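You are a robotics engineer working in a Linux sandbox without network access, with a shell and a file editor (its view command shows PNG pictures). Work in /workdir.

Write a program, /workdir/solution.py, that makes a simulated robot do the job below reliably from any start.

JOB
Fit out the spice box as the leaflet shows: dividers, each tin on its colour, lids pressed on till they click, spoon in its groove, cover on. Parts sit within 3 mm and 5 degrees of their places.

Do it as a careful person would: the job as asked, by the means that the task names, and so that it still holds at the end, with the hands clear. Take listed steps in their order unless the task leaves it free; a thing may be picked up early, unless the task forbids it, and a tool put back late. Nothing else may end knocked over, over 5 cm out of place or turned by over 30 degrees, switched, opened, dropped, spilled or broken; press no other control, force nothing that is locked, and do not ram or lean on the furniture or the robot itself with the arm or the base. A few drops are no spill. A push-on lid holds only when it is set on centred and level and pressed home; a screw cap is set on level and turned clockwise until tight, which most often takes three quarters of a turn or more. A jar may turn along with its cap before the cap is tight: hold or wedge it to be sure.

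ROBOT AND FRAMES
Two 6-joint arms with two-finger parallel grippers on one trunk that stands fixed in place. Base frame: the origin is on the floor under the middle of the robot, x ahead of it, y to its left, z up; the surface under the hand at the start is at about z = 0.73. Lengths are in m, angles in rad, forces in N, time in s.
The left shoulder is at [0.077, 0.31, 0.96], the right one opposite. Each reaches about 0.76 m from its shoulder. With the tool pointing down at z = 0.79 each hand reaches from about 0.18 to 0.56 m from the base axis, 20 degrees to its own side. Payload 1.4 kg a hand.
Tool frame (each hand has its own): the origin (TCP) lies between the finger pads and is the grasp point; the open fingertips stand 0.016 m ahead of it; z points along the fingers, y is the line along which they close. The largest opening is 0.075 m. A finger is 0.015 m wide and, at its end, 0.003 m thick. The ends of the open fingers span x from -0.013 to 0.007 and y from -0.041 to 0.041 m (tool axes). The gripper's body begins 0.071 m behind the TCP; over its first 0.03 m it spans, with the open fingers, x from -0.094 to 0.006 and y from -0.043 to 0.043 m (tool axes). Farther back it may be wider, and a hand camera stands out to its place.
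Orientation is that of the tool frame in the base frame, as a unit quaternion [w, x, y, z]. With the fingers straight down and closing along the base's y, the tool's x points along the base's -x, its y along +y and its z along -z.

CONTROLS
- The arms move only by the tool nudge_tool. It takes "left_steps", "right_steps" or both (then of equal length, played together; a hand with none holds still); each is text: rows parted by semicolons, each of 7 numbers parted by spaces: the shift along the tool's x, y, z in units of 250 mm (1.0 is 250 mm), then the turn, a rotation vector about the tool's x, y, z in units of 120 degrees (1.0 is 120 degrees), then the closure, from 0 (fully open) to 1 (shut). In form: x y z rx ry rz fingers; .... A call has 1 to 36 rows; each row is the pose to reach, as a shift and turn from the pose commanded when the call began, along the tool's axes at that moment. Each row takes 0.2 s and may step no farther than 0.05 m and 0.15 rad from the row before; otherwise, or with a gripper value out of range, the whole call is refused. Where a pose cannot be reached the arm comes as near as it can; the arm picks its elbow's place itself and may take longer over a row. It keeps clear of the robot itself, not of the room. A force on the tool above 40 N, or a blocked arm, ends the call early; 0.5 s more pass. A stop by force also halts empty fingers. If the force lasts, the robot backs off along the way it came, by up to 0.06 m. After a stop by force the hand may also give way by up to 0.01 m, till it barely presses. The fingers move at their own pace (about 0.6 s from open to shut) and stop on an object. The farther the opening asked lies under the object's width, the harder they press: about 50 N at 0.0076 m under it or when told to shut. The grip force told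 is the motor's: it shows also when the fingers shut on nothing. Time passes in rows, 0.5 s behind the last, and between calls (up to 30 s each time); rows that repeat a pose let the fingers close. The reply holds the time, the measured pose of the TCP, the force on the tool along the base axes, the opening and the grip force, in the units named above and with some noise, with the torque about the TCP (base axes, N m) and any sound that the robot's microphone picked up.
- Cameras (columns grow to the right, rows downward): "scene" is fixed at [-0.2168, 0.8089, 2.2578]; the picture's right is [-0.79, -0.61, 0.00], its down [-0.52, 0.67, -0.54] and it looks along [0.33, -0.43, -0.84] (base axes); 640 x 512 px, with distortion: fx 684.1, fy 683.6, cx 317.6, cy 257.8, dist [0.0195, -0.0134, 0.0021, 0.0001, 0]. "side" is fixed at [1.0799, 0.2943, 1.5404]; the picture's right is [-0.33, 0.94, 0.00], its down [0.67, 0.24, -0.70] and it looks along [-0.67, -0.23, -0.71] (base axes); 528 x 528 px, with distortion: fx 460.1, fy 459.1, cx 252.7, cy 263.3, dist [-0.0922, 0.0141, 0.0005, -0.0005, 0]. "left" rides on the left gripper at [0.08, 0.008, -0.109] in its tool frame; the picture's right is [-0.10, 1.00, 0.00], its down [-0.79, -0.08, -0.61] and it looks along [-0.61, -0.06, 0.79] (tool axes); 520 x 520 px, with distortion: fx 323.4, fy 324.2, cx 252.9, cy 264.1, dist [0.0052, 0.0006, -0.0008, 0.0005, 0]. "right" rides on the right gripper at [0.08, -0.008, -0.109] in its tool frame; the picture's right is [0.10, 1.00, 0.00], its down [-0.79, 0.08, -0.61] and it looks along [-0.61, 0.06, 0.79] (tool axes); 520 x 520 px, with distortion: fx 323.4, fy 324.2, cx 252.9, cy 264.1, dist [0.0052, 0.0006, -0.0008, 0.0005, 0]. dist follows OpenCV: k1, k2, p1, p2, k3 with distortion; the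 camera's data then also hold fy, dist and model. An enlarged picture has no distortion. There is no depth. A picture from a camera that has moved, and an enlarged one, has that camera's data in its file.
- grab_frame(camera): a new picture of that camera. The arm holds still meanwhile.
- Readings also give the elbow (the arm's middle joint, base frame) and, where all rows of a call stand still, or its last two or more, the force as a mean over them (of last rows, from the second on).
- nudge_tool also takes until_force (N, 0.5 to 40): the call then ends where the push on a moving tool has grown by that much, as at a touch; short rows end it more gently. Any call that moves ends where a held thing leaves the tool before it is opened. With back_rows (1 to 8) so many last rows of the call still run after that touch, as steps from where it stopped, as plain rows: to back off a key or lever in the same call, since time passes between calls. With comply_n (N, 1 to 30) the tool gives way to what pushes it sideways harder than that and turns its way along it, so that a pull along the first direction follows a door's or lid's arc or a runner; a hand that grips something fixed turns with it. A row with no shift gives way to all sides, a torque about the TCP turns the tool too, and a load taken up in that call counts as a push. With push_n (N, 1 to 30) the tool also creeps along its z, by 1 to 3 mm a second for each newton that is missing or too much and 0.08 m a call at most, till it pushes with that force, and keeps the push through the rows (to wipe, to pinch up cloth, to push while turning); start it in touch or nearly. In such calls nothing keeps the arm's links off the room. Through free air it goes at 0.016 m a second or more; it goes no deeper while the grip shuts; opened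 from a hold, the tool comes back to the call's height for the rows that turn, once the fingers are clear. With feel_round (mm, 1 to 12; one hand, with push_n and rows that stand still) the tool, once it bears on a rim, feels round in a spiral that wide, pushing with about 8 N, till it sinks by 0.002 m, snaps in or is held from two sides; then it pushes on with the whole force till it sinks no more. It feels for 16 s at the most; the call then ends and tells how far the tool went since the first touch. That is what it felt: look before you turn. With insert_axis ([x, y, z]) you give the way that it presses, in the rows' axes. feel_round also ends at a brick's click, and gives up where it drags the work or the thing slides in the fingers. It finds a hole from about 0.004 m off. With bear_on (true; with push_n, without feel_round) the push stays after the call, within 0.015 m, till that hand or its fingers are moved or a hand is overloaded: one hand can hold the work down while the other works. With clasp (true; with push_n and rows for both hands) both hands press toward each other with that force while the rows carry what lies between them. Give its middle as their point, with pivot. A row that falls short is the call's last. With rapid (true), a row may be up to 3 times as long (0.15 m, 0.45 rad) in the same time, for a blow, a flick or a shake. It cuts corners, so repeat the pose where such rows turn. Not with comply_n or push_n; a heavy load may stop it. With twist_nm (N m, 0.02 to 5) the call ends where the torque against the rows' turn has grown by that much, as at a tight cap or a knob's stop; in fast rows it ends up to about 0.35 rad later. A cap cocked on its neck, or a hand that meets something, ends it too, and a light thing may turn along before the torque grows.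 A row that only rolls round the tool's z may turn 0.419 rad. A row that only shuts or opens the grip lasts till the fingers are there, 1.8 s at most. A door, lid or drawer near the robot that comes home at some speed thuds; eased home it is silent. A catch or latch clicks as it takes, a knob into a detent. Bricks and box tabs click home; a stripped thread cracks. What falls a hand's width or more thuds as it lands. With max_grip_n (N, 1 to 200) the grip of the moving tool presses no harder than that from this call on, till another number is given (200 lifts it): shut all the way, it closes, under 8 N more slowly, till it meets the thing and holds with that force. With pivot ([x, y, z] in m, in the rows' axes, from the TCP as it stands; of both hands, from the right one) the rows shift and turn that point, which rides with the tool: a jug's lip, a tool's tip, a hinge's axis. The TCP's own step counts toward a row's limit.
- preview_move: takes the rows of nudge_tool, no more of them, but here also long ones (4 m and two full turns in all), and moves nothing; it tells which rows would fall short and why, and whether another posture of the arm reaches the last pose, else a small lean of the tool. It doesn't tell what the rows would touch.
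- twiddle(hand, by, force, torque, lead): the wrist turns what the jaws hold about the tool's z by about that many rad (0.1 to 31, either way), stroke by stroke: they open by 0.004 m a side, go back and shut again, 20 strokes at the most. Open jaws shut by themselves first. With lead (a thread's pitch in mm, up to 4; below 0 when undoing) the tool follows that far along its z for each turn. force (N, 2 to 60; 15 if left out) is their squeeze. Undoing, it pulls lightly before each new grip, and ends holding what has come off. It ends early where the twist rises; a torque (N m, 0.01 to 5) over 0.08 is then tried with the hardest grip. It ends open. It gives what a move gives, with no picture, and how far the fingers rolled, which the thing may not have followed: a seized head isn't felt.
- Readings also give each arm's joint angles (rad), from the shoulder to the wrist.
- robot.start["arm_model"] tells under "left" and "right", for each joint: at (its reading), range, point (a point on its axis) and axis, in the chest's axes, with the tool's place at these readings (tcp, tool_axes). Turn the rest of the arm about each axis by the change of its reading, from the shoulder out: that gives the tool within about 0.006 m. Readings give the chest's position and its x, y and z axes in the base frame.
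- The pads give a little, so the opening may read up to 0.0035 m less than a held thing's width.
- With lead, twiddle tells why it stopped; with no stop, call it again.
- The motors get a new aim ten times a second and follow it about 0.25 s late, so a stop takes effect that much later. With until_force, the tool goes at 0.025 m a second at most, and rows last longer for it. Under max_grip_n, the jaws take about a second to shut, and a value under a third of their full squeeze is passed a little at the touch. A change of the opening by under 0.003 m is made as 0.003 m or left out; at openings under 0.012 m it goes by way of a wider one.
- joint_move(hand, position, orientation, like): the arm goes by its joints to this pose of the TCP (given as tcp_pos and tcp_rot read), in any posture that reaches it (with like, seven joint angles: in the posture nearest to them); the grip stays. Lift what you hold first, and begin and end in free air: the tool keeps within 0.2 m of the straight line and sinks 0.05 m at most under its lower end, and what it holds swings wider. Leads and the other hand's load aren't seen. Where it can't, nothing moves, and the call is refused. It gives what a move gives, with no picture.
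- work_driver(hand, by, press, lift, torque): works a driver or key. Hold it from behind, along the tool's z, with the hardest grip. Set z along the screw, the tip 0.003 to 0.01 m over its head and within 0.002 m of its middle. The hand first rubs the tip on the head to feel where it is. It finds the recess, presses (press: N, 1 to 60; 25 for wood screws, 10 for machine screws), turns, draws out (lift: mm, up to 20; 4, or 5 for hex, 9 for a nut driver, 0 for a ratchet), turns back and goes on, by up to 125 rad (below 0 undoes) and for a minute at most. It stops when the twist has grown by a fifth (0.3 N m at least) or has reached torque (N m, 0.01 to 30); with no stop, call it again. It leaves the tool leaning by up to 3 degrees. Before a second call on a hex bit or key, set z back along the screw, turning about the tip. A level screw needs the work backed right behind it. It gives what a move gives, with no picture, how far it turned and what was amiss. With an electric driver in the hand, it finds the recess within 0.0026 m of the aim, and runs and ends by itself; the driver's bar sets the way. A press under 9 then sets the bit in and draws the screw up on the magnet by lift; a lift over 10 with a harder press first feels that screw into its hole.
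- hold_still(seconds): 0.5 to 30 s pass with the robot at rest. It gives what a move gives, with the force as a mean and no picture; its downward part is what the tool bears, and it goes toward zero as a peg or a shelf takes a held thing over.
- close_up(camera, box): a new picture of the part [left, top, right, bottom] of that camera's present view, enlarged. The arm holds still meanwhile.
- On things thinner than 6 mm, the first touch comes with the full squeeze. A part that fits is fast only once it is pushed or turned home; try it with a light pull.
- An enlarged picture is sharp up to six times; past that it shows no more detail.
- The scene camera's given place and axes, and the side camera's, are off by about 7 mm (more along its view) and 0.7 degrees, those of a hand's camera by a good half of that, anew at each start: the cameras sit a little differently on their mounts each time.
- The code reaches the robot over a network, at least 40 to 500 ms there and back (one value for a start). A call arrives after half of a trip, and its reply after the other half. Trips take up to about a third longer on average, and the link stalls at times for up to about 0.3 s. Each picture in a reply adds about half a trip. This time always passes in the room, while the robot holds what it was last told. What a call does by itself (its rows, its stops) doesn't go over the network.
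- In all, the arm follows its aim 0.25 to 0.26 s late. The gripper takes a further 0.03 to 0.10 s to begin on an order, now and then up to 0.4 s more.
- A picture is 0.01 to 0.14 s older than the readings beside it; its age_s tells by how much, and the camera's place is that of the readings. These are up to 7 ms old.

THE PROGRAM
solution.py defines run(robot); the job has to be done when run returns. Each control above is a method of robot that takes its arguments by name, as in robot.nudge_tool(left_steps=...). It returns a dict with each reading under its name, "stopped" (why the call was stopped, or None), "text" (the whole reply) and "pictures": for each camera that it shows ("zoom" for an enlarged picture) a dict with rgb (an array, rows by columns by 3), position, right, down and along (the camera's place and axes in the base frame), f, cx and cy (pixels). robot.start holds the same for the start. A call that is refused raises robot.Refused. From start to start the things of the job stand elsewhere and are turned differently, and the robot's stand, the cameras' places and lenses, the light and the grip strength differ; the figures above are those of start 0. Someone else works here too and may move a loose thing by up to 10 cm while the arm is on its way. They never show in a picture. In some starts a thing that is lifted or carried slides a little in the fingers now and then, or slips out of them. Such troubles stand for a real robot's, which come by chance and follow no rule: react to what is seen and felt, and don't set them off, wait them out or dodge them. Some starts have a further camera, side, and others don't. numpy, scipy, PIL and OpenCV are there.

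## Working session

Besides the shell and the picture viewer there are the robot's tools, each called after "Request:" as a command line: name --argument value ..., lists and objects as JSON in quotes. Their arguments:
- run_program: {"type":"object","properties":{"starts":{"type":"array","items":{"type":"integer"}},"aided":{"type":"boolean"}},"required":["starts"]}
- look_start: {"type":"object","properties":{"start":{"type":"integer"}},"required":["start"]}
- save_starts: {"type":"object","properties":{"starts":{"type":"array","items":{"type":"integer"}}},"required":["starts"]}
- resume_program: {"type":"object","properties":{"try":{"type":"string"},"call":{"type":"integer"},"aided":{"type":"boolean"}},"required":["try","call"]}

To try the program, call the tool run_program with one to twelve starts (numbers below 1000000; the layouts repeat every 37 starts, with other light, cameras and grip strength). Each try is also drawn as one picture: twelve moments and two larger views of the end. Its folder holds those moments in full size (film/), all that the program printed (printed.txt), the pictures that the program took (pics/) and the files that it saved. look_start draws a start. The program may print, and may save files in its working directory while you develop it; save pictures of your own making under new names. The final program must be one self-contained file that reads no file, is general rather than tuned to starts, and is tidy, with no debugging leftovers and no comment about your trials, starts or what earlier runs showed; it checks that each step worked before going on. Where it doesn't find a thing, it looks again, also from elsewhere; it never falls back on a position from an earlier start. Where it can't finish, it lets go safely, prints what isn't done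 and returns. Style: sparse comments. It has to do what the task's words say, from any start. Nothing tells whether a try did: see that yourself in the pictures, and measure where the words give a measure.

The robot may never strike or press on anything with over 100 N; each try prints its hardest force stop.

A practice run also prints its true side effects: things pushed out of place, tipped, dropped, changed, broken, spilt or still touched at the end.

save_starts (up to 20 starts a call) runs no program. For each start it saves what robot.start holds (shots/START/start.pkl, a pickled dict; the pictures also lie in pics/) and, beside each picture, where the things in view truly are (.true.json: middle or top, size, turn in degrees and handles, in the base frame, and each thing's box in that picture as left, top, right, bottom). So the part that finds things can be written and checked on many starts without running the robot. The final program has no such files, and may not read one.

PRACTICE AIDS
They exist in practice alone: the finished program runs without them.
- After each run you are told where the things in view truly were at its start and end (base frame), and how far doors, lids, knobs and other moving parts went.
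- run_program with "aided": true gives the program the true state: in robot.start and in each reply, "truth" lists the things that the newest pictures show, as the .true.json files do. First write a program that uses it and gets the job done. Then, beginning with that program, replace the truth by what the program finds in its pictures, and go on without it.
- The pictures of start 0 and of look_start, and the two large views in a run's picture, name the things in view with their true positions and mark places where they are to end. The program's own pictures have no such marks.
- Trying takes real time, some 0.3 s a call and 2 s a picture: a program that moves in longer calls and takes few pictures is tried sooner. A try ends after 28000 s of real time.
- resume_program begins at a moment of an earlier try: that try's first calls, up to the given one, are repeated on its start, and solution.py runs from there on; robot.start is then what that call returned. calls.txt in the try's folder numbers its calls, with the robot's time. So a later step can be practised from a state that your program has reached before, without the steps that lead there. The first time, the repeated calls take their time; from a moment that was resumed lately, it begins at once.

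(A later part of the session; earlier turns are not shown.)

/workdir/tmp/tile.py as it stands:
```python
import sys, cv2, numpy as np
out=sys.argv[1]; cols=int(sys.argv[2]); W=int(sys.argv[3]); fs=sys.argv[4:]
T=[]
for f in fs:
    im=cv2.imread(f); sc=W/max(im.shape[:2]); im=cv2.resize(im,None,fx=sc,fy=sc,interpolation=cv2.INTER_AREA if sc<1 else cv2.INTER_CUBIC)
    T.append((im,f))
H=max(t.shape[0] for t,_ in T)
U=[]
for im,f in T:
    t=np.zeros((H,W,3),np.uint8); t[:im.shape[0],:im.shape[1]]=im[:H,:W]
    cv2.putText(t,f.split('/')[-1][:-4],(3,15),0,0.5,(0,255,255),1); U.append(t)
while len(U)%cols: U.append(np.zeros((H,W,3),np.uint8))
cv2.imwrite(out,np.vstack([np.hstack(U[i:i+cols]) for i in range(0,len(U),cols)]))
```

Request:
run_program --starts '[11,13,23,20,34,17,19,8,18]' --aided true

```text
start 11: the program ran to its end; ended at 264 s after 115 calls; force stops 0; side effects: none; picture: runs/042_start11/film.png
truly, at the start (base frame, m): spice box middle [0.548, 0.066, 0.749], turned -88.0 degrees; long divider middle [0.426, 0.273, 0.749], turned -100.0 degrees; short divider middle [0.393, 0.279, 0.749], turned -100.0 degrees; short divider middle [0.359, 0.284, 0.749], turned -100.0 degrees; cardamom tin middle [0.379, -0.163, 0.751], turned -88.0 degrees; ginger tin middle [0.464, -0.117, 0.751], turned 121.0 degrees; cinnamon tin middle [0.452, -0.208, 0.751], turned 39.0 degrees; cloves tin middle [0.445, -0.368, 0.751], turned -91.0 degrees; pepper tin middle [0.366, -0.066, 0.751], turned 1.0 degrees; fennel tin middle [0.54, -0.263, 0.751], turned -162.0 degrees; steel spice spoon middle [0.406, 0.073, 0.744], turned -76.0 degrees; spice box cover middle [0.573, 0.328, 0.768], turned -82.0 degrees; tin lid middle [0.545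, -0.08, 0.742], turned -85.0 degrees; tin lid middle [0.785, -0.177, 0.742], turned -77.0 degrees; tin lid middle [0.528, -0.362, 0.742], turned -124.0 degrees; tin lid middle [0.775, -0.274, 0.742], turned 114.0 degrees
truly, at the end (base frame, m): spice box middle [0.526, 0.078, 0.749], turned -84.0 degrees; long divider middle [0.426, 0.273, 0.749], turned -100.0 degrees; short divider middle [0.393, 0.279, 0.749], turned -100.0 degrees; short divider middle [0.359, 0.284, 0.749], turned -100.0 degrees; cardamom tin middle [0.379, -0.163, 0.751], turned -88.0 degrees; ginger tin middle [0.464, -0.117, 0.751], turned 121.0 degrees; cinnamon tin middle [0.452, -0.208, 0.751], turned 39.0 degrees; cloves tin middle [0.445, -0.368, 0.751], turned -91.0 degrees; pepper tin middle [0.366, -0.066, 0.751], turned 1.0 degrees; fennel tin middle [0.54, -0.263, 0.751], turned -162.0 degrees; steel spice spoon middle [0.466, 0.073, 0.763], turned -84.0 degrees; spice box cover middle [0.573, 0.328, 0.768], turned -82.0 degrees; tin lid middle [0.545, -0.08, 0.742], turned -85.0 degrees; tin lid middle [0.784, -0.177, 0.742], turned -77.0 degrees; tin lid middle [0.528, -0.362, 0.742], turned -124.0 degrees; tin lid middle [0.775, -0.274, 0.742], turned 114.0 degrees
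S@41 s0@113 left: []

start 13: the program ran to its end; ended at 113 s after 53 calls; force stops 0; side effects: none; picture: runs/042_start13/film.png
truly, at the start (base frame, m): spice box middle [0.491, 0.13, 0.749], turned 160.0 degrees; long divider middle [0.373, 0.416, 0.749], turned -79.0 degrees; short divider middle [0.34, 0.409, 0.749], turned -79.0 degrees; short divider middle [0.307, 0.402, 0.749], turned -79.0 degrees; cardamom tin middle [0.626, -0.052, 0.751], turned 149.0 degrees; ginger tin middle [0.322, 0.032, 0.751], turned -10.0 degrees; cinnamon tin middle [0.42, -0.123, 0.751], turned 116.0 degrees; cloves tin middle [0.466, -0.28, 0.751], turned 3.0 degrees; pepper tin middle [0.329, -0.061, 0.751], turned -143.0 degrees; fennel tin middle [0.421, -0.036, 0.751], turned -45.0 degrees; steel spice spoon middle [0.322, 0.247, 0.739], turned 110.0 degrees; spice box cover middle [0.527, 0.379, 0.768], turned 0.0 degrees; tin lid middle [0.512, -0.036, 0.742], turned 2.0 degrees; tin lid middle [0.661, -0.288, 0.742], turned -150.0 degrees; tin lid middle [0.479, -0.203, 0.742], turned -96.0 degrees; tin lid middle [0.761, -0.068, 0.742], turned 150.0 degrees
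truly, at the end (base frame, m): spice box middle [0.491, 0.13, 0.749], turned 160.0 degrees; long divider middle [0.373, 0.416, 0.749], turned -79.0 degrees; short divider middle [0.34, 0.409, 0.749], turned -79.0 degrees; short divider middle [0.307, 0.402, 0.749], turned -79.0 degrees; cardamom tin middle [0.626, -0.052, 0.751], turned 149.0 degrees; ginger tin middle [0.322, 0.032, 0.751], turned -10.0 degrees; cinnamon tin middle [0.42, -0.123, 0.751], turned 116.0 degrees; cloves tin middle [0.466, -0.28, 0.751], turned 3.0 degrees; pepper tin middle [0.329, -0.061, 0.751], turned -143.0 degrees; fennel tin middle [0.421, -0.036, 0.751], turned -45.0 degrees; steel spice spoon middle [0.322, 0.247, 0.739], turned 110.0 degrees; spice box cover middle [0.527, 0.379, 0.768], turned 0.0 degrees; tin lid middle [0.504, -0.042, 0.742], turned -1.0 degrees; tin lid middle [0.661, -0.288, 0.742], turned -150.0 degrees; tin lid middle [0.502, -0.127, 0.742], turned -105.0 degrees; tin lid middle [0.761, -0.068, 0.742], turned 150.0 degrees
S@41   File "solution.py", line 28, in run
    try: drag(J,lid,roll,leans)
         ~~~~^^^^^^^^^^^^^^^^^^
  File "solution.py", line 6, in drag
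    W=J.world; arm=J.nearest_arm(lid.T[:3,3]); out=np.r_[unit(lid.T[:2,3]-arm.chain.base),0]; b=np.arctan2(out[1],out[0]); best=None
                                 ~~~~~^^^^^^
TypeError: 'NoneType' object is not subscriptable

start 23: the program ran to its end; ended at 127 s after 66 calls; force stops 0; side effects: none; picture: runs/042_start23/film.png
truly, at the start (base frame, m): spice box middle [0.498, 0.08, 0.749], turned 88.0 degrees; long divider middle [0.434, 0.36, 0.749], turned -88.0 degrees; short divider middle [0.4, 0.359, 0.749], turned -88.0 degrees; short divider middle [0.366, 0.357, 0.749], turned -88.0 degrees; cardamom tin middle [0.351, -0.349, 0.751], turned -56.0 degrees; ginger tin middle [0.439, -0.205, 0.751], turned -7.0 degrees; cinnamon tin middle [0.368, -0.236, 0.751], turned 7.0 degrees; cloves tin middle [0.524, -0.265, 0.751], turned 50.0 degrees; pepper tin middle [0.493, -0.341, 0.751], turned 10.0 degrees; fennel tin middle [0.438, -0.083, 0.751], turned -87.0 degrees; steel spice spoon middle [0.362, -0.061, 0.733], turned -84.0 degrees; spice box cover middle [0.565, 0.368, 0.768], turned 89.0 degrees; tin lid middle [0.571, -0.071, 0.742], turned 18.0 degrees; tin lid middle [0.658, 0.043, 0.742], turned 86.0 degrees; tin lid middle [0.791, -0.277, 0.742], turned 33.0 degrees; tin lid middle [0.669, -0.027, 0.742], turned 91.0 degrees
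truly, at the end (base frame, m): spice box middle [0.498, 0.08, 0.749], turned 88.0 degrees; long divider middle [0.434, 0.36, 0.749], turned -88.0 degrees; short divider middle [0.4, 0.359, 0.749], turned -88.0 degrees; short divider middle [0.366, 0.357, 0.749], turned -88.0 degrees; cardamom tin middle [0.351, -0.349, 0.751], turned -56.0 degrees; ginger tin middle [0.439, -0.205, 0.751], turned -7.0 degrees; cinnamon tin middle [0.368, -0.236, 0.751], turned 7.0 degrees; cloves tin middle [0.524, -0.265, 0.751], turned 50.0 degrees; pepper tin middle [0.493, -0.341, 0.751], turned 10.0 degrees; fennel tin middle [0.438, -0.083, 0.751], turned -87.0 degrees; steel spice spoon middle [0.362, -0.061, 0.733], turned -84.0 degrees; spice box cover middle [0.565, 0.368, 0.768], turned 89.0 degrees; tin lid middle [0.571, -0.071, 0.742], turned 18.0 degrees; tin lid middle [0.658, 0.043, 0.742], turned 86.0 degrees; tin lid middle [0.791, -0.277, 0.742], turned 33.0 degrees; tin lid middle [0.669, -0.027, 0.742], turned 91.0 degrees
S@41 left: []

start 20: the program ran to its end; ended at 266 s after 145 calls; force stops 0; side effects: none; picture: runs/042_start20/film.png
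truly, at the start (base frame, m): spice box middle [0.506, 0.155, 0.749], turned -91.0 degrees; long divider middle [0.391, 0.382, 0.749], turned -93.0 degrees; short divider middle [0.357, 0.384, 0.749], turned -93.0 degrees; short divider middle [0.323, 0.385, 0.749], turned -93.0 degrees; cardamom tin middle [0.318, -0.088, 0.751], turned -104.0 degrees; ginger tin middle [0.317, -0.001, 0.751], turned -17.0 degrees; cinnamon tin middle [0.452, -0.295, 0.751], turned -97.0 degrees; cloves tin middle [0.433, -0.007, 0.751], turned 99.0 degrees; pepper tin middle [0.335, -0.19, 0.751], turned 141.0 degrees; fennel tin middle [0.582, -0.208, 0.751], turned -174.0 degrees; steel spice spoon middle [0.279, 0.247, 0.739], turned 26.0 degrees; spice box cover middle [0.532, 0.443, 0.768], turned -97.0 degrees; tin lid middle [0.462, -0.217, 0.742], turned -44.0 degrees; tin lid middle [0.712, -0.168, 0.742], turned 162.0 degrees; tin lid middle [0.437, -0.084, 0.742], turned -93.0 degrees; tin lid middle [0.532, -0.022, 0.742], turned 114.0 degrees
truly, at the end (base frame, m): spice box middle [0.506, 0.155, 0.749], turned -91.0 degrees; long divider middle [0.391, 0.382, 0.749], turned -93.0 degrees; short divider middle [0.357, 0.384, 0.749], turned -93.0 degrees; short divider middle [0.323, 0.385, 0.749], turned -93.0 degrees; cardamom tin middle [0.318, -0.088, 0.751], turned -104.0 degrees; ginger tin middle [0.317, -0.001, 0.751], turned -17.0 degrees; cinnamon tin middle [0.452, -0.295, 0.751], turned -97.0 degrees; cloves tin middle [0.433, -0.007, 0.751], turned 99.0 degrees; pepper tin middle [0.335, -0.19, 0.751], turned 141.0 degrees; fennel tin middle [0.582, -0.208, 0.751], turned -174.0 degrees; steel spice spoon middle [0.445, 0.157, 0.763], turned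 -91.0 degrees; spice box cover middle [0.505, 0.156, 0.798], turned 89.0 degrees; tin lid middle [0.462, -0.217, 0.742], turned -44.0 degrees; tin lid middle [0.712, -0.168, 0.742], turned 162.0 degrees; tin lid middle [0.437, -0.084, 0.742], turned -93.0 degrees; tin lid middle [0.532, -0.022, 0.742], turned 114.0 degrees
S@41 s0@106 c1@143 left: []

start 34: the program ran to its end; ended at 320 s after 167 calls; force stops 0; side effects: none; picture: runs/042_start34/film.png
truly, at the start (base frame, m): spice box middle [0.477, 0.09, 0.749], turned -90.0 degrees; long divider middle [0.398, 0.344, 0.749], turned -77.0 degrees; short divider middle [0.365, 0.336, 0.749], turned -77.0 degrees; short divider middle [0.332, 0.328, 0.749], turned -77.0 degrees; cardamom tin middle [0.441, -0.392, 0.751], turned -137.0 degrees; ginger tin middle [0.402, -0.114, 0.751], turned 28.0 degrees; cinnamon tin middle [0.331, -0.364, 0.751], turned -6.0 degrees; cloves tin middle [0.553, -0.41, 0.751], turned 116.0 degrees; pepper tin middle [0.32, -0.064, 0.751], turned 142.0 degrees; fennel tin middle [0.488, -0.117, 0.751], turned -33.0 degrees; steel spice spoon middle [0.317, 0.02, 0.737], turned 8.0 degrees; spice box cover middle [0.53, 0.368, 0.768], turned -89.0 degrees; tin lid middle [0.402, -0.205, 0.742], turned 75.0 degrees; tin lid middle [0.469, -0.302, 0.742], turned -142.0 degrees; tin lid middle [0.599, -0.246, 0.742], turned -5.0 degrees; tin lid middle [0.618, 0.028, 0.742], turned 0.0 degrees
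truly, at the end (base frame, m): spice box middle [0.477, 0.09, 0.749], turned -90.0 degrees; long divider middle [0.398, 0.344, 0.749], turned -77.0 degrees; short divider middle [0.365, 0.336, 0.749], turned -77.0 degrees; short divider middle [0.332, 0.328, 0.749], turned -77.0 degrees; cardamom tin middle [0.441, -0.392, 0.751], turned -137.0 degrees; ginger tin middle [0.402, -0.114, 0.751], turned 28.0 degrees; cinnamon tin middle [0.331, -0.364, 0.751], turned -6.0 degrees; cloves tin middle [0.553, -0.41, 0.751], turned 116.0 degrees; pepper tin middle [0.32, -0.064, 0.751], turned 142.0 degrees; fennel tin middle [0.488, -0.117, 0.751], turned -33.0 degrees; steel spice spoon middle [0.417, 0.091, 0.763], turned -90.0 degrees; spice box cover middle [0.476, 0.091, 0.798], turned -90.0 degrees; tin lid middle [0.402, -0.205, 0.742], turned 75.0 degrees; tin lid middle [0.469, -0.302, 0.742], turned -142.0 degrees; tin lid middle [0.599, -0.246, 0.742], turned -5.0 degrees; tin lid middle [0.618, 0.028, 0.742], turned 0.0 degrees
S@41 s0@142 c1@165 left: []

start 17: the program ran to its end; ended at 245 s after 120 calls; force stops 0; side effects: none; picture: runs/042_start17/film.png
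truly, at the start (base frame, m): spice box middle [0.523, 0.133, 0.749], turned 174.0 degrees; long divider middle [0.402, 0.412, 0.749], turned -77.0 degrees; short divider middle [0.369, 0.404, 0.749], turned -77.0 degrees; short divider middle [0.336, 0.397, 0.749], turned -77.0 degrees; cardamom tin middle [0.444, -0.283, 0.751], turned 58.0 degrees; ginger tin middle [0.372, 0.0, 0.751], turned -82.0 degrees; cinnamon tin middle [0.542, -0.343, 0.751], turned -34.0 degrees; cloves tin middle [0.338, -0.312, 0.751], turned -158.0 degrees; pepper tin middle [0.322, -0.112, 0.751], turned -141.0 degrees; fennel tin middle [0.347, -0.191, 0.751], turned 69.0 degrees; steel spice spoon middle [0.359, 0.209, 0.739], turned 53.0 degrees; spice box cover middle [0.536, 0.421, 0.768], turned -91.0 degrees; tin lid middle [0.581, -0.033, 0.742], turned 45.0 degrees; tin lid middle [0.459, -0.014, 0.742], turned 75.0 degrees; tin lid middle [0.67, -0.247, 0.742], turned 56.0 degrees; tin lid middle [0.703, -0.128, 0.742], turned 76.0 degrees
truly, at the end (base frame, m): spice box middle [0.523, 0.132, 0.749], turned 174.0 degrees; long divider middle [0.402, 0.412, 0.749], turned -77.0 degrees; short divider middle [0.369, 0.404, 0.749], turned -77.0 degrees; short divider middle [0.336, 0.397, 0.749], turned -77.0 degrees; cardamom tin middle [0.444, -0.283, 0.751], turned 58.0 degrees; ginger tin middle [0.372, 0.0, 0.751], turned -82.0 degrees; cinnamon tin middle [0.542, -0.343, 0.751], turned -34.0 degrees; cloves tin middle [0.338, -0.312, 0.751], turned -158.0 degrees; pepper tin middle [0.322, -0.112, 0.751], turned -141.0 degrees; fennel tin middle [0.347, -0.191, 0.751], turned 69.0 degrees; spice box cover middle [0.522, 0.132, 0.798], turned 174.0 degrees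; tin lid middle [0.581, -0.033, 0.742], turned 45.0 degrees; tin lid middle [0.459, -0.014, 0.742], turned 75.0 degrees; tin lid middle [0.67, -0.247, 0.742], turned 56.0 degrees; tin lid middle [0.703, -0.128, 0.742], turned 76.0 degrees; tin lid middle [0.566, -0.129, 0.742], turned -83.0 degrees
S@41 s0@80 c1@118 left: []

start 19: the program ran to its end; ended at 230 s after 123 calls; force stops 0; side effects: none; picture: runs/042_start19/film.png
truly, at the start (base frame, m): spice box middle [0.371, 0.101, 0.749], turned -82.0 degrees; long divider middle [0.279, 0.337, 0.749], turned -101.0 degrees; short divider middle [0.245, 0.344, 0.749], turned -101.0 degrees; short divider middle [0.212, 0.35, 0.749], turned -101.0 degrees; cardamom tin middle [0.296, -0.149, 0.751], turned -56.0 degrees; ginger tin middle [0.327, -0.067, 0.751], turned -35.0 degrees; cinnamon tin middle [0.315, -0.234, 0.751], turned 0.0 degrees; cloves tin middle [0.592, -0.352, 0.751], turned -50.0 degrees; pepper tin middle [0.204, -0.184, 0.751], turned 14.0 degrees; fennel tin middle [0.395, -0.182, 0.751], turned -168.0 degrees; steel spice spoon middle [0.233, -0.07, 0.733], turned -94.0 degrees; spice box cover middle [0.427, 0.398, 0.768], turned -86.0 degrees; tin lid middle [0.409, -0.105, 0.742], turned -104.0 degrees; tin lid middle [0.224, -0.274, 0.742], turned 32.0 degrees; tin lid middle [0.357, -0.348, 0.742], turned -13.0 degrees; tin lid middle [0.506, -0.068, 0.742], turned 19.0 degrees
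truly, at the end (base frame, m): spice box middle [0.371, 0.101, 0.749], turned -82.0 degrees; long divider middle [0.279, 0.337, 0.749], turned -101.0 degrees; short divider middle [0.245, 0.344, 0.749], turned -101.0 degrees; short divider middle [0.212, 0.35, 0.749], turned -101.0 degrees; cardamom tin middle [0.296, -0.149, 0.751], turned -56.0 degrees; ginger tin middle [0.327, -0.067, 0.751], turned -35.0 degrees; cinnamon tin middle [0.315, -0.234, 0.751], turned 0.0 degrees; cloves tin middle [0.592, -0.352, 0.751], turned -50.0 degrees; pepper tin middle [0.204, -0.184, 0.751], turned 14.0 degrees; fennel tin middle [0.395, -0.182, 0.751], turned -168.0 degrees; steel spice spoon middle [0.311, 0.094, 0.763], turned -82.0 degrees; spice box cover middle [0.371, 0.101, 0.798], turned -82.0 degrees; tin lid middle [0.409, -0.105, 0.742], turned -104.0 degrees; tin lid middle [0.224, -0.274, 0.742], turned 32.0 degrees; tin lid middle [0.357, -0.348, 0.742], turned -13.0 degrees; tin lid middle [0.506, -0.068, 0.742], turned 19.0 degrees
S@41 s0@85 c1@121 left: []

start 8: the program ran to its end; ended at 277 s after 155 calls; force stops 0; side effects: none; picture: runs/042_start8/film.png
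truly, at the start (base frame, m): spice box middle [0.571, 0.105, 0.749], turned -88.0 degrees; long divider middle [0.462, 0.37, 0.749], turned -90.0 degrees; short divider middle [0.428, 0.371, 0.749], turned -90.0 degrees; short divider middle [0.394, 0.371, 0.749], turned -90.0 degrees; cardamom tin middle [0.385, -0.329, 0.751], turned -69.0 degrees; ginger tin middle [0.342, -0.25, 0.751], turned -82.0 degrees; cinnamon tin middle [0.672, -0.352, 0.751], turned 140.0 degrees; cloves tin middle [0.58, -0.33, 0.751], turned 118.0 degrees; pepper tin middle [0.406, -0.169, 0.751], turned -166.0 degrees; fennel tin middle [0.736, -0.208, 0.751], turned 28.0 degrees; steel spice spoon middle [0.397, 0.163, 0.74], turned -84.0 degrees; spice box cover middle [0.617, 0.421, 0.768], turned -172.0 degrees; tin lid middle [0.554, -0.089, 0.742], turned -77.0 degrees; tin lid middle [0.521, -0.19, 0.742], turned 25.0 degrees; tin lid middle [0.49, -0.279, 0.742], turned -78.0 degrees; tin lid middle [0.631, -0.114, 0.742], turned -96.0 degrees
truly, at the end (base frame, m): spice box middle [0.546, 0.114, 0.749], turned -85.0 degrees; long divider middle [0.564, 0.115, 0.753], turned -85.0 degrees; short divider middle [0.567, 0.085, 0.753], turned -175.0 degrees; short divider middle [0.561, 0.145, 0.753], turned -175.0 degrees; cardamom tin middle [0.385, -0.329, 0.751], turned -69.0 degrees; ginger tin middle [0.342, -0.25, 0.751], turned -82.0 degrees; cinnamon tin middle [0.672, -0.352, 0.751], turned 140.0 degrees; cloves tin middle [0.58, -0.33, 0.751], turned 118.0 degrees; pepper tin middle [0.406, -0.169, 0.751], turned -166.0 degrees; fennel tin middle [0.736, -0.208, 0.751], turned 28.0 degrees; steel spice spoon middle [0.397, 0.163, 0.74], turned -84.0 degrees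; spice box cover middle [0.617, 0.421, 0.768], turned -172.0 degrees; tin lid middle [0.554, -0.089, 0.742], turned -77.0 degrees; tin lid middle [0.521, -0.19, 0.742], turned 25.0 degrees; tin lid middle [0.49, -0.279, 0.742], turned -78.0 degrees; tin lid middle [0.631, -0.114, 0.742], turned -96.0 degrees
S@41 d0@88 d1@118 d2@153 left: []

start 18: the program ran to its end; ended at 298 s after 149 calls; force stops 0; side effects: none; picture: runs/042_start18/film.png
truly, at the start (base frame, m): spice box middle [0.558, 0.104, 0.749], turned -7.0 degrees; long divider middle [0.437, 0.368, 0.749], turned -82.0 degrees; short divider middle [0.403, 0.363, 0.749], turned -82.0 degrees; short divider middle [0.37, 0.358, 0.749], turned -82.0 degrees; cardamom tin middle [0.482, -0.186, 0.751], turned -145.0 degrees; ginger tin middle [0.349, -0.06, 0.751], turned -154.0 degrees; cinnamon tin middle [0.35, -0.367, 0.751], turned -166.0 degrees; cloves tin middle [0.754, -0.285, 0.751], turned -26.0 degrees; pepper tin middle [0.387, -0.197, 0.751], turned 170.0 degrees; fennel tin middle [0.428, -0.282, 0.751], turned 25.0 degrees; steel spice spoon middle [0.379, 0.191, 0.733], turned 57.0 degrees; spice box cover middle [0.606, 0.411, 0.768], turned 1.0 degrees; tin lid middle [0.564, -0.055, 0.742], turned 166.0 degrees; tin lid middle [0.646, -0.284, 0.742], turned 75.0 degrees; tin lid middle [0.564, -0.354, 0.742], turned 16.0 degrees; tin lid middle [0.469, -0.042, 0.742], turned 161.0 degrees
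truly, at the end (base frame, m): spice box middle [0.536, 0.115, 0.749], turned -3.0 degrees; long divider middle [0.537, 0.133, 0.753], turned 177.0 degrees; short divider middle [0.567, 0.131, 0.753], turned 87.0 degrees; short divider middle [0.507, 0.135, 0.753], turned -93.0 degrees; cardamom tin middle [0.482, -0.186, 0.751], turned -145.0 degrees; ginger tin middle [0.349, -0.06, 0.751], turned -154.0 degrees; cinnamon tin middle [0.35, -0.367, 0.751], turned -166.0 degrees; cloves tin middle [0.754, -0.285, 0.751], turned -26.0 degrees; pepper tin middle [0.387, -0.197, 0.751], turned 170.0 degrees; fennel tin middle [0.428, -0.282, 0.751], turned 25.0 degrees; steel spice spoon middle [0.379, 0.191, 0.733], turned 57.0 degrees; spice box cover middle [0.606, 0.411, 0.768], turned 1.0 degrees; tin lid middle [0.564, -0.055, 0.742], turned 166.0 degrees; tin lid middle [0.646, -0.284, 0.742], turned 75.0 degrees; tin lid middle [0.564, -0.354, 0.742], turned 16.0 degrees; tin lid middle [0.469, -0.042, 0.742], turned 161.0 degrees
S@41 d0@88 d1@114 d2@147 left: []
```

```bash
cd /workdir; for s in 11 13 23; do echo == $s; grep -E "drag|pressed|moved|TROUBLE|SHORT|trim" runs/042_start$s/notes.txt | head -24 | cut -c1-140; done; for s in 11 20 34 17; do echo == $s; grep -A60 "^spoon" runs/042_start$s/notes.txt | grep -E "cost|one|seen|trim|grip|TROU|rests|find" | head -22| cut -c1-110; done
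```

```text
== 11
drag roll 1.6 lean 0.9 side -1 r 0.737 cost 1.56 bend 0.40
 trim 1 0.1 0.6 1.4 -0.0
  pressed 2.2 0.3 -2.2 0.4 [-8.0, -1.5, 5.9]
  dragged -26.0 -5.3 -7.4  [9.7, 1.8, -2.7]
  lid moved in 0.7 -1.0 1.4 1.7 0.0 -0.1 -0.0 0.93
drag roll 1.0 lean 1.0 side 1 r 0.738 cost 1.80 bend 0.40
 trim 0 0.0 -1.0 1.1 -0.1
  pressed 4.8 1.2 -2.3 -0. [0.9, 0.9, 3.7]
  dragged -24.2 -4.2 -3.9  [9.6, 0.4, -2.0]
  lid moved in -0.4 0.5 -0.5 2.3 -0.1 -0.1 0.0 0.88
drag roll 0.0 lean 0.7 side 1 r 0.533 cost inf bend 1.52
drag roll 1.6 lean 1.0 side 1 r 0.517 cost inf bend 1.98
drag roll 1.0 lean 0.9 side 1 r 0.517 cost inf bend 1.87
 trim 3 -0.1 -0.2 0.6 -0.1
 trim 1 -0.6 -0.6 1.1 -0.0
== 13
drag roll 1.6 lean 0.8 side 1 r 0.742 cost inf bend 0.00
drag roll 1.0 lean 0.7 side 1 r 0.742 cost inf bend 0.00
drag roll 0.0 lean 0.7 side 1 r 0.529 cost 0.61 bend 1.50
 trim 1 -0.3 -0.7 -1.1 0.0
  pressed 6.3 3.5 -3.2 0.5 [-6.6, -3.8, 11.7]
  dragged -12.5 -9.1 1.2 0 [4.2, 2.8, -0.5]
  lid moved in 10.2 -6.9 -8.4 1.9 0.0 -0.0 0.0 0.90
drag roll 1.6 lean 1.0 side -1 r 0.436 cost 0.39 bend 2.24
TROUBLE the lid is not where it was
== 23
drag roll 1.6 lean 1.0 side -1 r 0.731 cost 0.60 bend 0.63
 trim 4 0.8 -0.1 0.3 -0.1
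  pressed 1.5 -1.3 -3.5 0. [-2.6, -0.7, 2.7]
  dragged -25.9 -1.1 -7.5  [7.5, 0.2, -4.7]
  lid moved in -1.0 1.0 1.4 1.6 0.1 -0.1 -0.0 0.94
drag roll 1.0 lean 1.0 side 1 r 0.727 cost 0.56 bend 0.60
 trim 3 0.4 0.3 0.7 0.0
  pressed 2.2 -0.6 -2.8 -0 [-10.5, 0.2, 6.3]
  dragged -25.6 -1.9 -6.9  [9.4, 0.6, -3.1]
  lid moved in -0.3 0.4 -3.2 2.0 -0.1 -0.0 0.0 0.96
drag roll 0.0 lean 0.7 side 1 r 0.633 cost inf bend 0.83
drag roll 1.6 lean 1.0 side 1 r 0.557 cost inf bend 1.80
drag roll 1.0 lean 0.9 side 1 r 0.557 cost inf bend 1.68
== 11
spoon left final cost 0.56 lean 15 bend 1.24 1.15 t 191.4 call 80
 one 0.93/108 -5.2 -2.8 7.5 1.6 0.2 1.3
 seen 0.64/221 -8.1 -2.2 12.2 3.2 2.3 1.4 z 15.6 c 86
 seen 0.84/98 -1.4 -0.8 0.2 0.0 -0.0 -0.2 z 16.1 c 88
 trim 1 -0.6 -0.6 1.1 -0.0
 grip 0.0049 59.4
  rests -1.3 0.7 0.0 0.2 0.5 0.4 | 0.76/169 | 0.80/587 0.1 -0.3 0.2 0.0 0.0 -0.0 0.90/365 -0.2 0.4 1.5 0.1 -0.
== 20
spoon left final cost 0.27 lean 0 bend 2.14 1.19 t 69.5 call 41
 one 0.63/73 9.4 -1.9 0.2 1.2 -0.8 0.0
 seen 0.57/197 5.0 -0.8 2.0 9.0 -5.6 1.1 z 3.3 c 47
 seen 0.71/76 1.2 -0.7 -0.2 0.0 -0.0 -0.6 z 3.1 c 49
 trim 6 7.4 -1.4 -1.5 0.2
TROUBLE the fingers do not get to the spoon c 55
spoon left final cost 0.76 lean 5 bend 2.09 1.09 t 106.8 call 56
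 one 0.87/96 -3.3 -1.7 3.4 3.8 -1.1 -7.7
 seen 0.76/260 -4.4 -1.2 3.3 3.9 0.1 -7.6 z 5.5 c 62
 seen 0.72/78 1.5 -0.9 -0.7 0.0 0.0 0.1 z 4.8 c 64
 trim 6 5.8 -0.8 -1.1 0.0
TROUBLE the fingers do not get to the spoon c 70
spoon left final cost 0.64 lean 5 bend 2.13 1.16 t 131.5 call 71
 one 0.78/90 -3.7 2.3 4.8 -0.8 -1.7 0.1
 seen 0.67/232 -2.3 1.1 -0.1 -6.4 -0.5 -0.7 z 4.7 c 77
 seen 0.60/69 1.0 -1.1 0.1 0.0 -0.0 -0.1 z 4.8 c 79
 trim 2 0.8 -0.3 0.8 0.2
 grip 0.0057 52.4
  rests -0.6 0.2 0.1 0.7 -0.2 -0.4 | 0.85/188 | 0.72/546 0.1 0.1 0.1 0.0 -0.0 -0.0 0.89/429 -0.5 -0.3 1.1 -0.0
cover left final cost 0.63 lean 5 bend 0.86 0.93 t 182.7 call 106
 seen 0.97/367 -0.7 0.1 0.1 0.1 0.2 0.1 z -0.6 c 108
 seen 0.94/324 0.3 0.1 0.2 0.2 0.0 0.0 z -0.4 c 110
== 34
spoon left final cost 0.27 lean 0 bend 1.49 1.20 t 75.8 call 41
 one 0.97/112 0.1 -2.9 6.6 0.2 5.3 2.7
 seen 0.55/191 0.7 -2.5 3.1 0.7 3.8 3.3 z 3.7 c 47
 seen 0.74/82 -2.2 -1.1 -0.4 0.0 0.0 -0.8 z 3.2 c 49
 trim 6 0.8 1.3 -5.3 0.2
TROUBLE the fingers do not get to the spoon c 55
spoon left final cost 0.67 lean 0 bend 1.49 1.27 t 118.8 call 56
 one 0.88/102 -3.3 -1.2 7.8 -0.7 3.3 -0.6
 seen 0.70/242 -1.3 -1.2 1.7 -6.1 1.4 -0.8 z 4.9 c 62
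 seen 0.73/79 -2.1 -1.0 0.7 0.0 0.0 0.1 z 5.7 c 64
 trim 5 1.0 -0.4 1.2 0.1
 grip 0.0046 59.9
  rests 0.1 0.4 3.4 0.7 1.8 -0.1 | 0.48/101 | 0.74/550 -0.7 -0.5 0.2 0.0 0.0 0.1 0.94/380 0.9 1.0 2.9 0.1 0.1 
spoon left inside cost 0.41 lean 5 bend 1.24 1.24 t 205.4 call 108
 seen 0.62/66 3.8 -1.5 -0.5 0.0 -0.0 0.1 z 32.8 c 111
 seen 0.83/80 -16.7 1.0 -0.5 0.0 -0.0 1.8 z 32.8 c 113
 trim 4 0.3 0.4 0.8 0.1
 grip 0.0049 60.2
  rests -0.8 0.9 -0.0 -0.4 -0.2 -0.2 | 0.95/213 | 0.76/570 0.1 0.1 -0.1 -0.0 -0.1 -0.0 0.95/393 0.5 -0.2 1.5 0
cover left final cost 0.55 lean 10 bend 0.88 0.89 t 261.2 call 142
 seen 0.97/369 1.4 1.0 -0.0 0.1 -0.2 0.1 z 0.2 c 144
 seen 0.96/326 0.2 0.2 0.1 0.0 -0.0 0.0 z 0.2 c 146
== 17
spoon left final cost 1.21 lean 10 bend 1.90 0.98 t 71.6 call 41
 one 0.95/110 -1.8 -0.5 10.0 -2.6 0.0 -1.1
 seen 0.85/197 -3.0 -0.5 10.1 -2.9 3.5 -0.9 z 8.1 c 45
TROUBLE a pose is out of the left arm's reach c 45
spoon left final cost 1.63 lean 10 bend 1.90 0.80 t 96.8 call 46
 one 0.99/115 0.2 0.2 0.6 -0.7 -0.6 0.0
 seen 0.86/194 -0.2 0.3 -0.4 0.4 0.0 0.1 z 7.7 c 50
 seen 0.85/99 -0.3 0.1 -0.9 -0.0 -0.0 -0.1 z 6.9 c 52
 trim 0 0.0 -1.0 -0.0 -0.2
 grip 0.0056 54.3
  rests -0.7 -0.5 0.3 -1.1 0.3 0.3 | 0.94/212 | 0.78/615 -0.1 0.2 0.0 -0.0 0.0 -0.0 0.94/356 -0.3 -1.0 1.7 0.0
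cover left final cost 0.81 lean 15 bend 0.97 0.91 t 158.9 call 80
 seen 0.76/298 1.6 2.3 -1.1 0.1 0.1 0.2 z -0.6 c 82
 seen 0.80/272 -1.0 -0.7 -0.1 0.2 -0.1 -0.1 z -0.7 c 84
 trim 1 -0.6 0.2 -0.8 -0.1
 grip 0.0229 54.7
```

```bash
cd /workdir && for s in 20 34 17 19; do echo == $s; grep -A60 "^cover" runs/042_start$s/notes.txt | grep -E "obs|box|TROU" | cut -c1-120; done; head -14 runs/042_start8/notes.txt | cut -c1-150; grep cost runs/042_start{8,18,11}/notes.txt | cut -c1-130
```

```text
== 20
  obs 4.7 2.9 52.9 1.1 -1.3 -0.6 | 0.85/339 1.4 -1.3 -1.4 0.4 -0.4 -0.2 | F -3.0 c 115
  box  0.79/714 0.4 0.2 -0.0 0.0 -0.0 -0.0 0.57/298 0.1 0.1 0.1 0.0 0.0 -0.0
  obs 7.3 8.3 26.9 -1.2 1.3 0.2 | 0.78/406 -1.0 0.6 -0.2 -0.1 0.2 -0.1 | F -4.3 c 117
  obs 5.5 1.8 25.4 -1.8 1.6 0.2 | 0.79/421 1.0 -0.7 1.2 -0.1 0.1 0.2 | F -1.9 c 119
  obs 3.6 1.8 10.6 -1.6 1.3 0.2 | 0.78/417 0.6 -0.1 -0.0 0.0 -0.2 0.1 | F -2.9 c 121
  obs -1.5 -2.5 10.5 -1.5 0.4 -0.4 | 0.79/414 0.9 -0.6 0.1 -0.1 -0.3 0.0 | F -1.6 c 123
  obs -4.5 -2.2 3.7 0.5 -2.3 -0.0 | 0.82/431 1.9 -0.5 -0.1 -0.5 -1.9 0.1 | F 0.6 c 125
  obs -4.6 -2.3 3.2 0.2 -2.4 -0.0 | 0.81/422 1.9 -0.2 0.9 -0.3 -2.3 -0.1 | F 2.1 c 127
  obs -3.7 -3.4 22.6 0.2 -2.8 -0.1 | 0.81/430 -0.2 0.3 -1.8 0.1 -0.1 -0.1 | F -6.3 c 129
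  obs -4.6 -8.1 36.3 1.8 -3.2 0.1 | 0.85/428 -0.4 -1.0 1.5 -0.2 -0.0 0.0 | F -2.0 c 131
  obs -5.3 -1.2 16.7 2.4 -2.0 0.1 | 0.78/412 -1.4 0.3 -0.5 -0.1 1.2 0.0 | F -3.9 c 133
  obs -1.7 -0.3 12.1 2.8 -2.9 0.1 | 0.80/417 1.3 0.0 -0.1 0.2 -0.0 0.2 | F -1.5 c 135
  obs 1.4 -0.2 7.5 1.8 -2.8 0.1 | 0.81/427 -2.2 0.0 -0.6 -0.1 0.0 -0.3 | F -3.5 c 137
  obs 2.1 -0.3 1.4 -0.6 -0.3 -0.0 | 0.79/421 -0.5 0.1 0.4 -0.1 0.3 -0.0 | F -4.4 c 139
  obs 2.1 -0.3 -0.3 0.2 0.1 -0.0 | 0.79/458 -0.1 0.0 -1.7 0.7 0.4 -0.0 | F -1.6 c 142
== 34
  obs 3.7 0.9 60.2 -0.3 -0.3 -0.6 | 0.83/311 1.6 1.3 0.1 -0.1 0.0 -0.2 | F -1.0 c 151
  box  0.83/754 0.2 0.1 -0.1 -0.0 -0.1 -0.0 0.61/327 -0.0 0.2 -0.0 0.0 0.0 -0.0
  obs 2.4 4.9 32.2 -2.1 1.8 0.3 | 0.79/402 -2.2 0.7 -0.3 -0.1 0.0 0.4 | F -2.9 c 153
  obs 2.5 -0.2 17.3 -2.7 2.5 0.1 | 0.79/409 0.4 -0.4 -0.8 -0.1 0.0 -0.2 | F -2.0 c 155
  obs 5.1 5.0 16.8 -2.0 2.2 0.1 | 0.80/413 1.2 0.3 1.1 0.3 -0.1 -0.1 | F -0.8 c 157
  obs -1.9 -0.3 5.2 -1.5 1.9 -0.1 | 0.78/404 1.1 -0.2 -1.1 0.1 -0.1 -0.2 | F -5.1 c 159
  obs -1.9 -0.3 -0.2 -0.0 -0.2 -0.1 | 0.79/414 -0.2 -1.5 0.3 -1.0 0.3 -0.3 | F -1.1 c 161
  obs -1.9 -0.3 -0.6 -0.1 -0.1 -0.1 | 0.81/453 0.1 0.0 -0.4 -0.1 0.1 0.0 | F -1.8 c 164
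== 17
  obs 1.3 -3.5 59.7 -0.6 -0.7 0.4 | 0.87/337 -1.6 -1.5 0.6 -0.2 -0.3 -0.1 | F -5.5 c 90
  box  0.80/725 -0.1 0.3 0.1 -0.1 0.0 -0.0 0.61/327 -0.0 0.1 0.2 0.0 -0.0 -0.0
  obs 8.7 1.5 28.1 -2.0 0.9 -0.0 | 0.80/429 0.1 -1.4 -1.9 0.3 -0.2 0.2 | F -1.7 c 92
  obs 1.4 4.8 26.8 -2.2 1.9 -0.2 | 0.80/422 -0.7 0.7 1.2 0.1 0.2 -0.0 | F -3.3 c 94
  obs 5.8 3.2 8.5 -2.3 1.4 -0.3 | 0.79/417 0.6 1.3 -0.4 -0.1 -0.1 -0.2 | F -0.6 c 96
  obs -2.1 -2.5 11.8 -1.8 1.3 -0.0 | 0.78/416 0.1 1.2 0.2 0.2 0.0 -0.1 | F -0.1 c 98
  obs -7.0 -3.7 7.4 0.5 -0.4 0.2 | 0.79/421 -0.6 -0.4 0.9 0.2 -0.1 0.2 | F 2.9 c 100
  obs -7.3 -3.6 7.3 0.1 -0.1 0.2 | 0.78/415 -0.7 -2.6 0.8 -0.3 -0.3 0.4 | F 10.7 c 102
  obs -4.4 -4.0 25.6 -0.1 -1.0 0.2 | 0.82/442 2.0 0.5 -2.3 -0.0 -0.3 -0.0 | F -6.2 c 104
  obs -8.8 -2.8 36.3 2.0 -2.0 0.1 | 0.83/449 -0.8 1.1 0.9 -0.1 0.2 -0.2 | F -2.7 c 106
  obs 1.6 -4.5 15.4 1.9 -3.3 -0.1 | 0.81/436 0.4 -0.1 -0.9 -0.0 -0.1 0.1 | F -3.4 c 108
  obs -6.1 -3.4 17.3 2.0 -2.3 -0.0 | 0.80/432 -0.7 0.6 0.9 0.1 0.2 -0.0 | F -2.5 c 110
  obs 0.1 0.2 5.5 2.2 -1.4 -0.0 | 0.79/422 -1.0 -2.4 -1.1 0.4 0.7 0.2 | F -2.9 c 112
  obs -0.0 0.5 1.1 -0.4 0.4 -0.1 | 0.78/410 -0.5 -0.4 0.5 0.2 -0.0 0.2 | F -3.0 c 114
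  obs -0.1 0.3 -0.7 0.1 -0.1 -0.1 | 0.81/456 -0.1 -0.2 -1.8 0.5 -0.5 -0.0 | F -2.8 c 117
== 19
TROUBLE the cover is not where it was c 88
  obs -1.5 -1.0 62.7 -0.5 0.2 -1.0 | 0.89/249 -0.6 -0.1 1.4 -0.2 0.0 -0.4 | F -1.0 c 105
  box  0.88/758 -3.8 -1.9 0.7 0.1 0.1 0.4 0.60/248 -0.1 0.1 0.0 0.0 0.0 0.0
  obs 6.2 3.9 29.2 -2.0 1.3 -0.2 | 0.92/385 0.5 1.0 -1.5 0.2 -0.2 -0.1 | F -3.5 c 107
  obs 2.9 0.7 25.3 -2.6 2.1 0.0 | 0.92/403 0.4 -1.0 0.8 -0.1 0.2 0.1 | F -2.2 c 109
  obs 3.3 2.8 11.5 -2.4 1.9 0.1 | 0.88/388 0.4 -0.5 -0.4 -0.0 0.0 0.1 | F -1.6 c 111
  obs -0.2 -1.3 9.8 -2.1 1.0 -0.3 | 0.88/387 0.2 0.2 0.2 0.0 -0.1 -0.0 | F -2.9 c 113
  obs 0.3 -1.9 1.6 0.1 -1.2 -0.1 | 0.92/404 0.5 -0.5 -0.2 -0.0 0.1 0.1 | F -1.0 c 115
  obs 0.1 -1.7 0.5 0.0 -0.6 -0.1 | 0.92/398 -0.0 -0.5 0.5 0.1 0.2 -0.0 | F 2.6 c 117
  obs 0.1 -1.7 -0.5 0.0 0.1 -0.1 | 0.93/434 0.0 0.0 -1.0 0.0 0.6 -0.0 | F -3.6 c 120
survey ['rac50', 'red56', 'yel53', 'gre49', 'blu67', 'bla42', 'pur62', 'lid87', 'lid86', 'lid86', 'lid85', 'lid82', 'lid81', 'spo80', 'cov37']
box left draw cost -1.50 -42.2 15.7 0.0 0.0 0.0 0.0
 seen 0.76/458 -1.4 0.6 0.2 -0.1 0.1 0.1 z 10.2 c 43
 seen 0.68/359 1.8 -0.2 -0.3 0.0 -0.0 -0.2 z 9.9 c 45
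 trim 0 -0.2 -0.9 -1.3 -0.1
   miss [-8.7  2.3  3.4] [9.0, -3.7, 0.2]
   miss [-9.2  3.7 -1.1] [8.8, -3.6, -1.4]
   miss [-11.4   3.3  -3.5] [9.0, -3.4, 0.2]
   miss [-11.1   3.7  -5.2] [10.3, -3.3, 2.1]
   miss [-8.9  3.5 -5.1] [8.8, -3.0, 3.8]
   miss [-7.2  2.  -4.7] [8.3, -3.4, 4.2]
   miss [-6.4  2.6 -4.5] [9.0, -2.8, 6.4]
 drawn -4.7 -1.0 -5.2 -0.2 -10.4 0.0 [9.0, -2.8, 6.4]
 find box 0 2 0.67 c 58
runs/042_start8/notes.txt:box left draw cost -1.50 -42.2 15.7 0.0 0.0 0.0 0.0
runs/042_start8/notes.txt:long divider left final cost 1.86 lean 15 bend 1.29 0.73 t 104.9 call 58
runs/042_start8/notes.txt:short divider left final cost 2.65 lean 20 bend 1.66 0.88 t 159.7 call 88
runs/042_start8/notes.txt:short divider left final cost 2.09 lean 15 bend 1.81 0.97 t 208.6 call 118
runs/042_start18/notes.txt:box left draw cost -1.60 -42.6 14.5 0.0 0.0 0.0 0.0
runs/042_start18/notes.txt:long divider left final cost 0.97 lean 15 bend 1.50 0.96 t 115.3 call 58
runs/042_start18/notes.txt:short divider left final cost 19.26 lean 35 bend 1.60 0.42 t 172.9 call 88
runs/042_start18/notes.txt:short divider left final cost 0.58 lean 0 bend 1.81 0.97 t 224.7 call 114
runs/042_start11/notes.txt:drag roll 1.6 lean 0.9 side -1 r 0.737 cost 1.56 bend 0.40
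runs/042_start11/notes.txt:drag roll 1.0 lean 1.0 side 1 r 0.738 cost 1.80 bend 0.40
runs/042_start11/notes.txt:drag roll 0.0 lean 0.7 side 1 r 0.533 cost inf bend 1.52
runs/042_start11/notes.txt:drag roll 1.6 lean 1.0 side 1 r 0.517 cost inf bend 1.98
runs/042_start11/notes.txt:drag roll 1.0 lean 0.9 side 1 r 0.517 cost inf bend 1.87
runs/042_start11/notes.txt:box left draw cost -1.31 -40.9 18.9 0.0 0.0 0.0 0.0
runs/042_start11/notes.txt:spoon left final cost 0.56 lean 15 bend 1.24 1.15 t 191.4 call 80
```

```bash
cd /workdir && grep -A22 "grip 0.0046" runs/042_start34/notes.txt | sed 's/|[^|]*| F/F/' | cut -c1-130; ls runs/042_start34/d*.png | sed -n 5,9p; ./py tmp/tile.py tmp/o.png 1 1040 $(ls runs/042_start34/d*.png | sed -n '5p;7p')
```

```text
 grip 0.0046 59.9
  obs 7.8 -1.7 53.7 -0.3 3.2 0.3 | 0.32/42 7.2 0.2 -5.4 -0.1 2.1 0.0 F 1.1 c 75
  obs -9.1 1.1 21.7 0.2 5.8 0.2 | 0.29/38 -0.8 -0.1 -8.9 -0.1 7.4 0.1 F 0.2 c 78
  obs 3.8 -0.7 19.6 -0.1 -4.5 0.1 | 0.26/31 0.6 -0.3 -3.4 -0.1 2.2 0.2 F -1.4 c 81
  obs -1.3 0.9 1.7 -0.2 0.5 0.1 | 0.41/46 -3.4 -0.0 -3.8 -0.1 3.3 0.3 F 3.9 c 84
  obs -1.8 0.5 1.8 0.4 0.2 0.1 | 0.39/44 -4.2 0.0 -3.4 -0.1 2.3 0.3 F 5.6 c 88
  obs 1.4 0.1 3.2 0.3 -1.0 -0.0 | 0.43/47 -6.1 0.1 -1.6 -0.1 1.0 0.4 F 8.6 c 92
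  obs 0.3 1.2 2.1 0.7 1.5 -0.1 | 0.46/49 -8.0 0.1 -2.2 -0.1 1.8 0.3 F 12.4 c 96
  obs 0.2 0.9 2.4 0.7 2.0 -0.1 | 0.49/50 -8.8 0.2 -1.9 -0.1 2.7 0.3 F 12.4 c 100
  obs -0.9 0.4 3.1 1.0 1.7 -0.1 | 0.48/49 -10.0 0.2 -1.3 -0.1 3.3 0.3 F 14.0 c 104
  rests 0.1 0.4 3.4 0.7 1.8 -0.1 | 0.48/101 | 0.74/550 -0.7 -0.5 0.2 0.0 0.0 0.1 0.94/380 0.9 1.0 2.9 0.1 0.1 -0.1 c 108
   others
spoon left inside cost 0.41 lean 5 bend 1.24 1.24 t 205.4 call 108
 seen 0.62/66 3.8 -1.5 -0.5 0.0 -0.0 0.1 z 32.8 c 111
 seen 0.83/80 -16.7 1.0 -0.5 0.0 -0.0 1.8 z 32.8 c 113
 trim 4 0.3 0.4 0.8 0.1
 grip 0.0049 60.2
  obs -15.3 0.5 4.7 0.0 6.1 1.4 | 0.88/76 -1.5 0.2 3.5 -0.5 -0.7 0.0 F 1.6 c 121
  obs -9.8 -1.0 4.2 -0.1 4.9 0.4 | 0.92/86 -1.3 0.1 3.2 -0.5 1.5 0.0 F 1.3 c 125
  obs 4.3 -0.9 2.3 -0.1 -0.1 0.2 | 0.70/70 -0.9 0.3 2.7 -0.5 0.8 0.1 F -0.1 c 129
  obs 3.4 0.7 4.1 -0.0 -0.2 0.2 | 0.88/92 -0.9 0.0 2.8 -0.5 0.9 0.2 F 1.0 c 133
  obs -0.9 0.9 2.8 -0.2 0.6 0.2 | 0.82/81 -1.2 0.1 2.8 -0.5 1.3 0.3 F 2.0 c 137
  rests -0.8 0.9 -0.0 -0.4 -0.2 -0.2 | 0.95/213 | 0.76/570 0.1 0.1 -0.1 -0.0 -0.1 -0.0 0.95/393 0.5 -0.2 1.5 0.0 0.0 -0.0 c 141
runs/042_start34/d0075.png
runs/042_start34/d0078.png
runs/042_start34/d0081.png
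runs/042_start34/d0084.png
runs/042_start34/d0088.png
```

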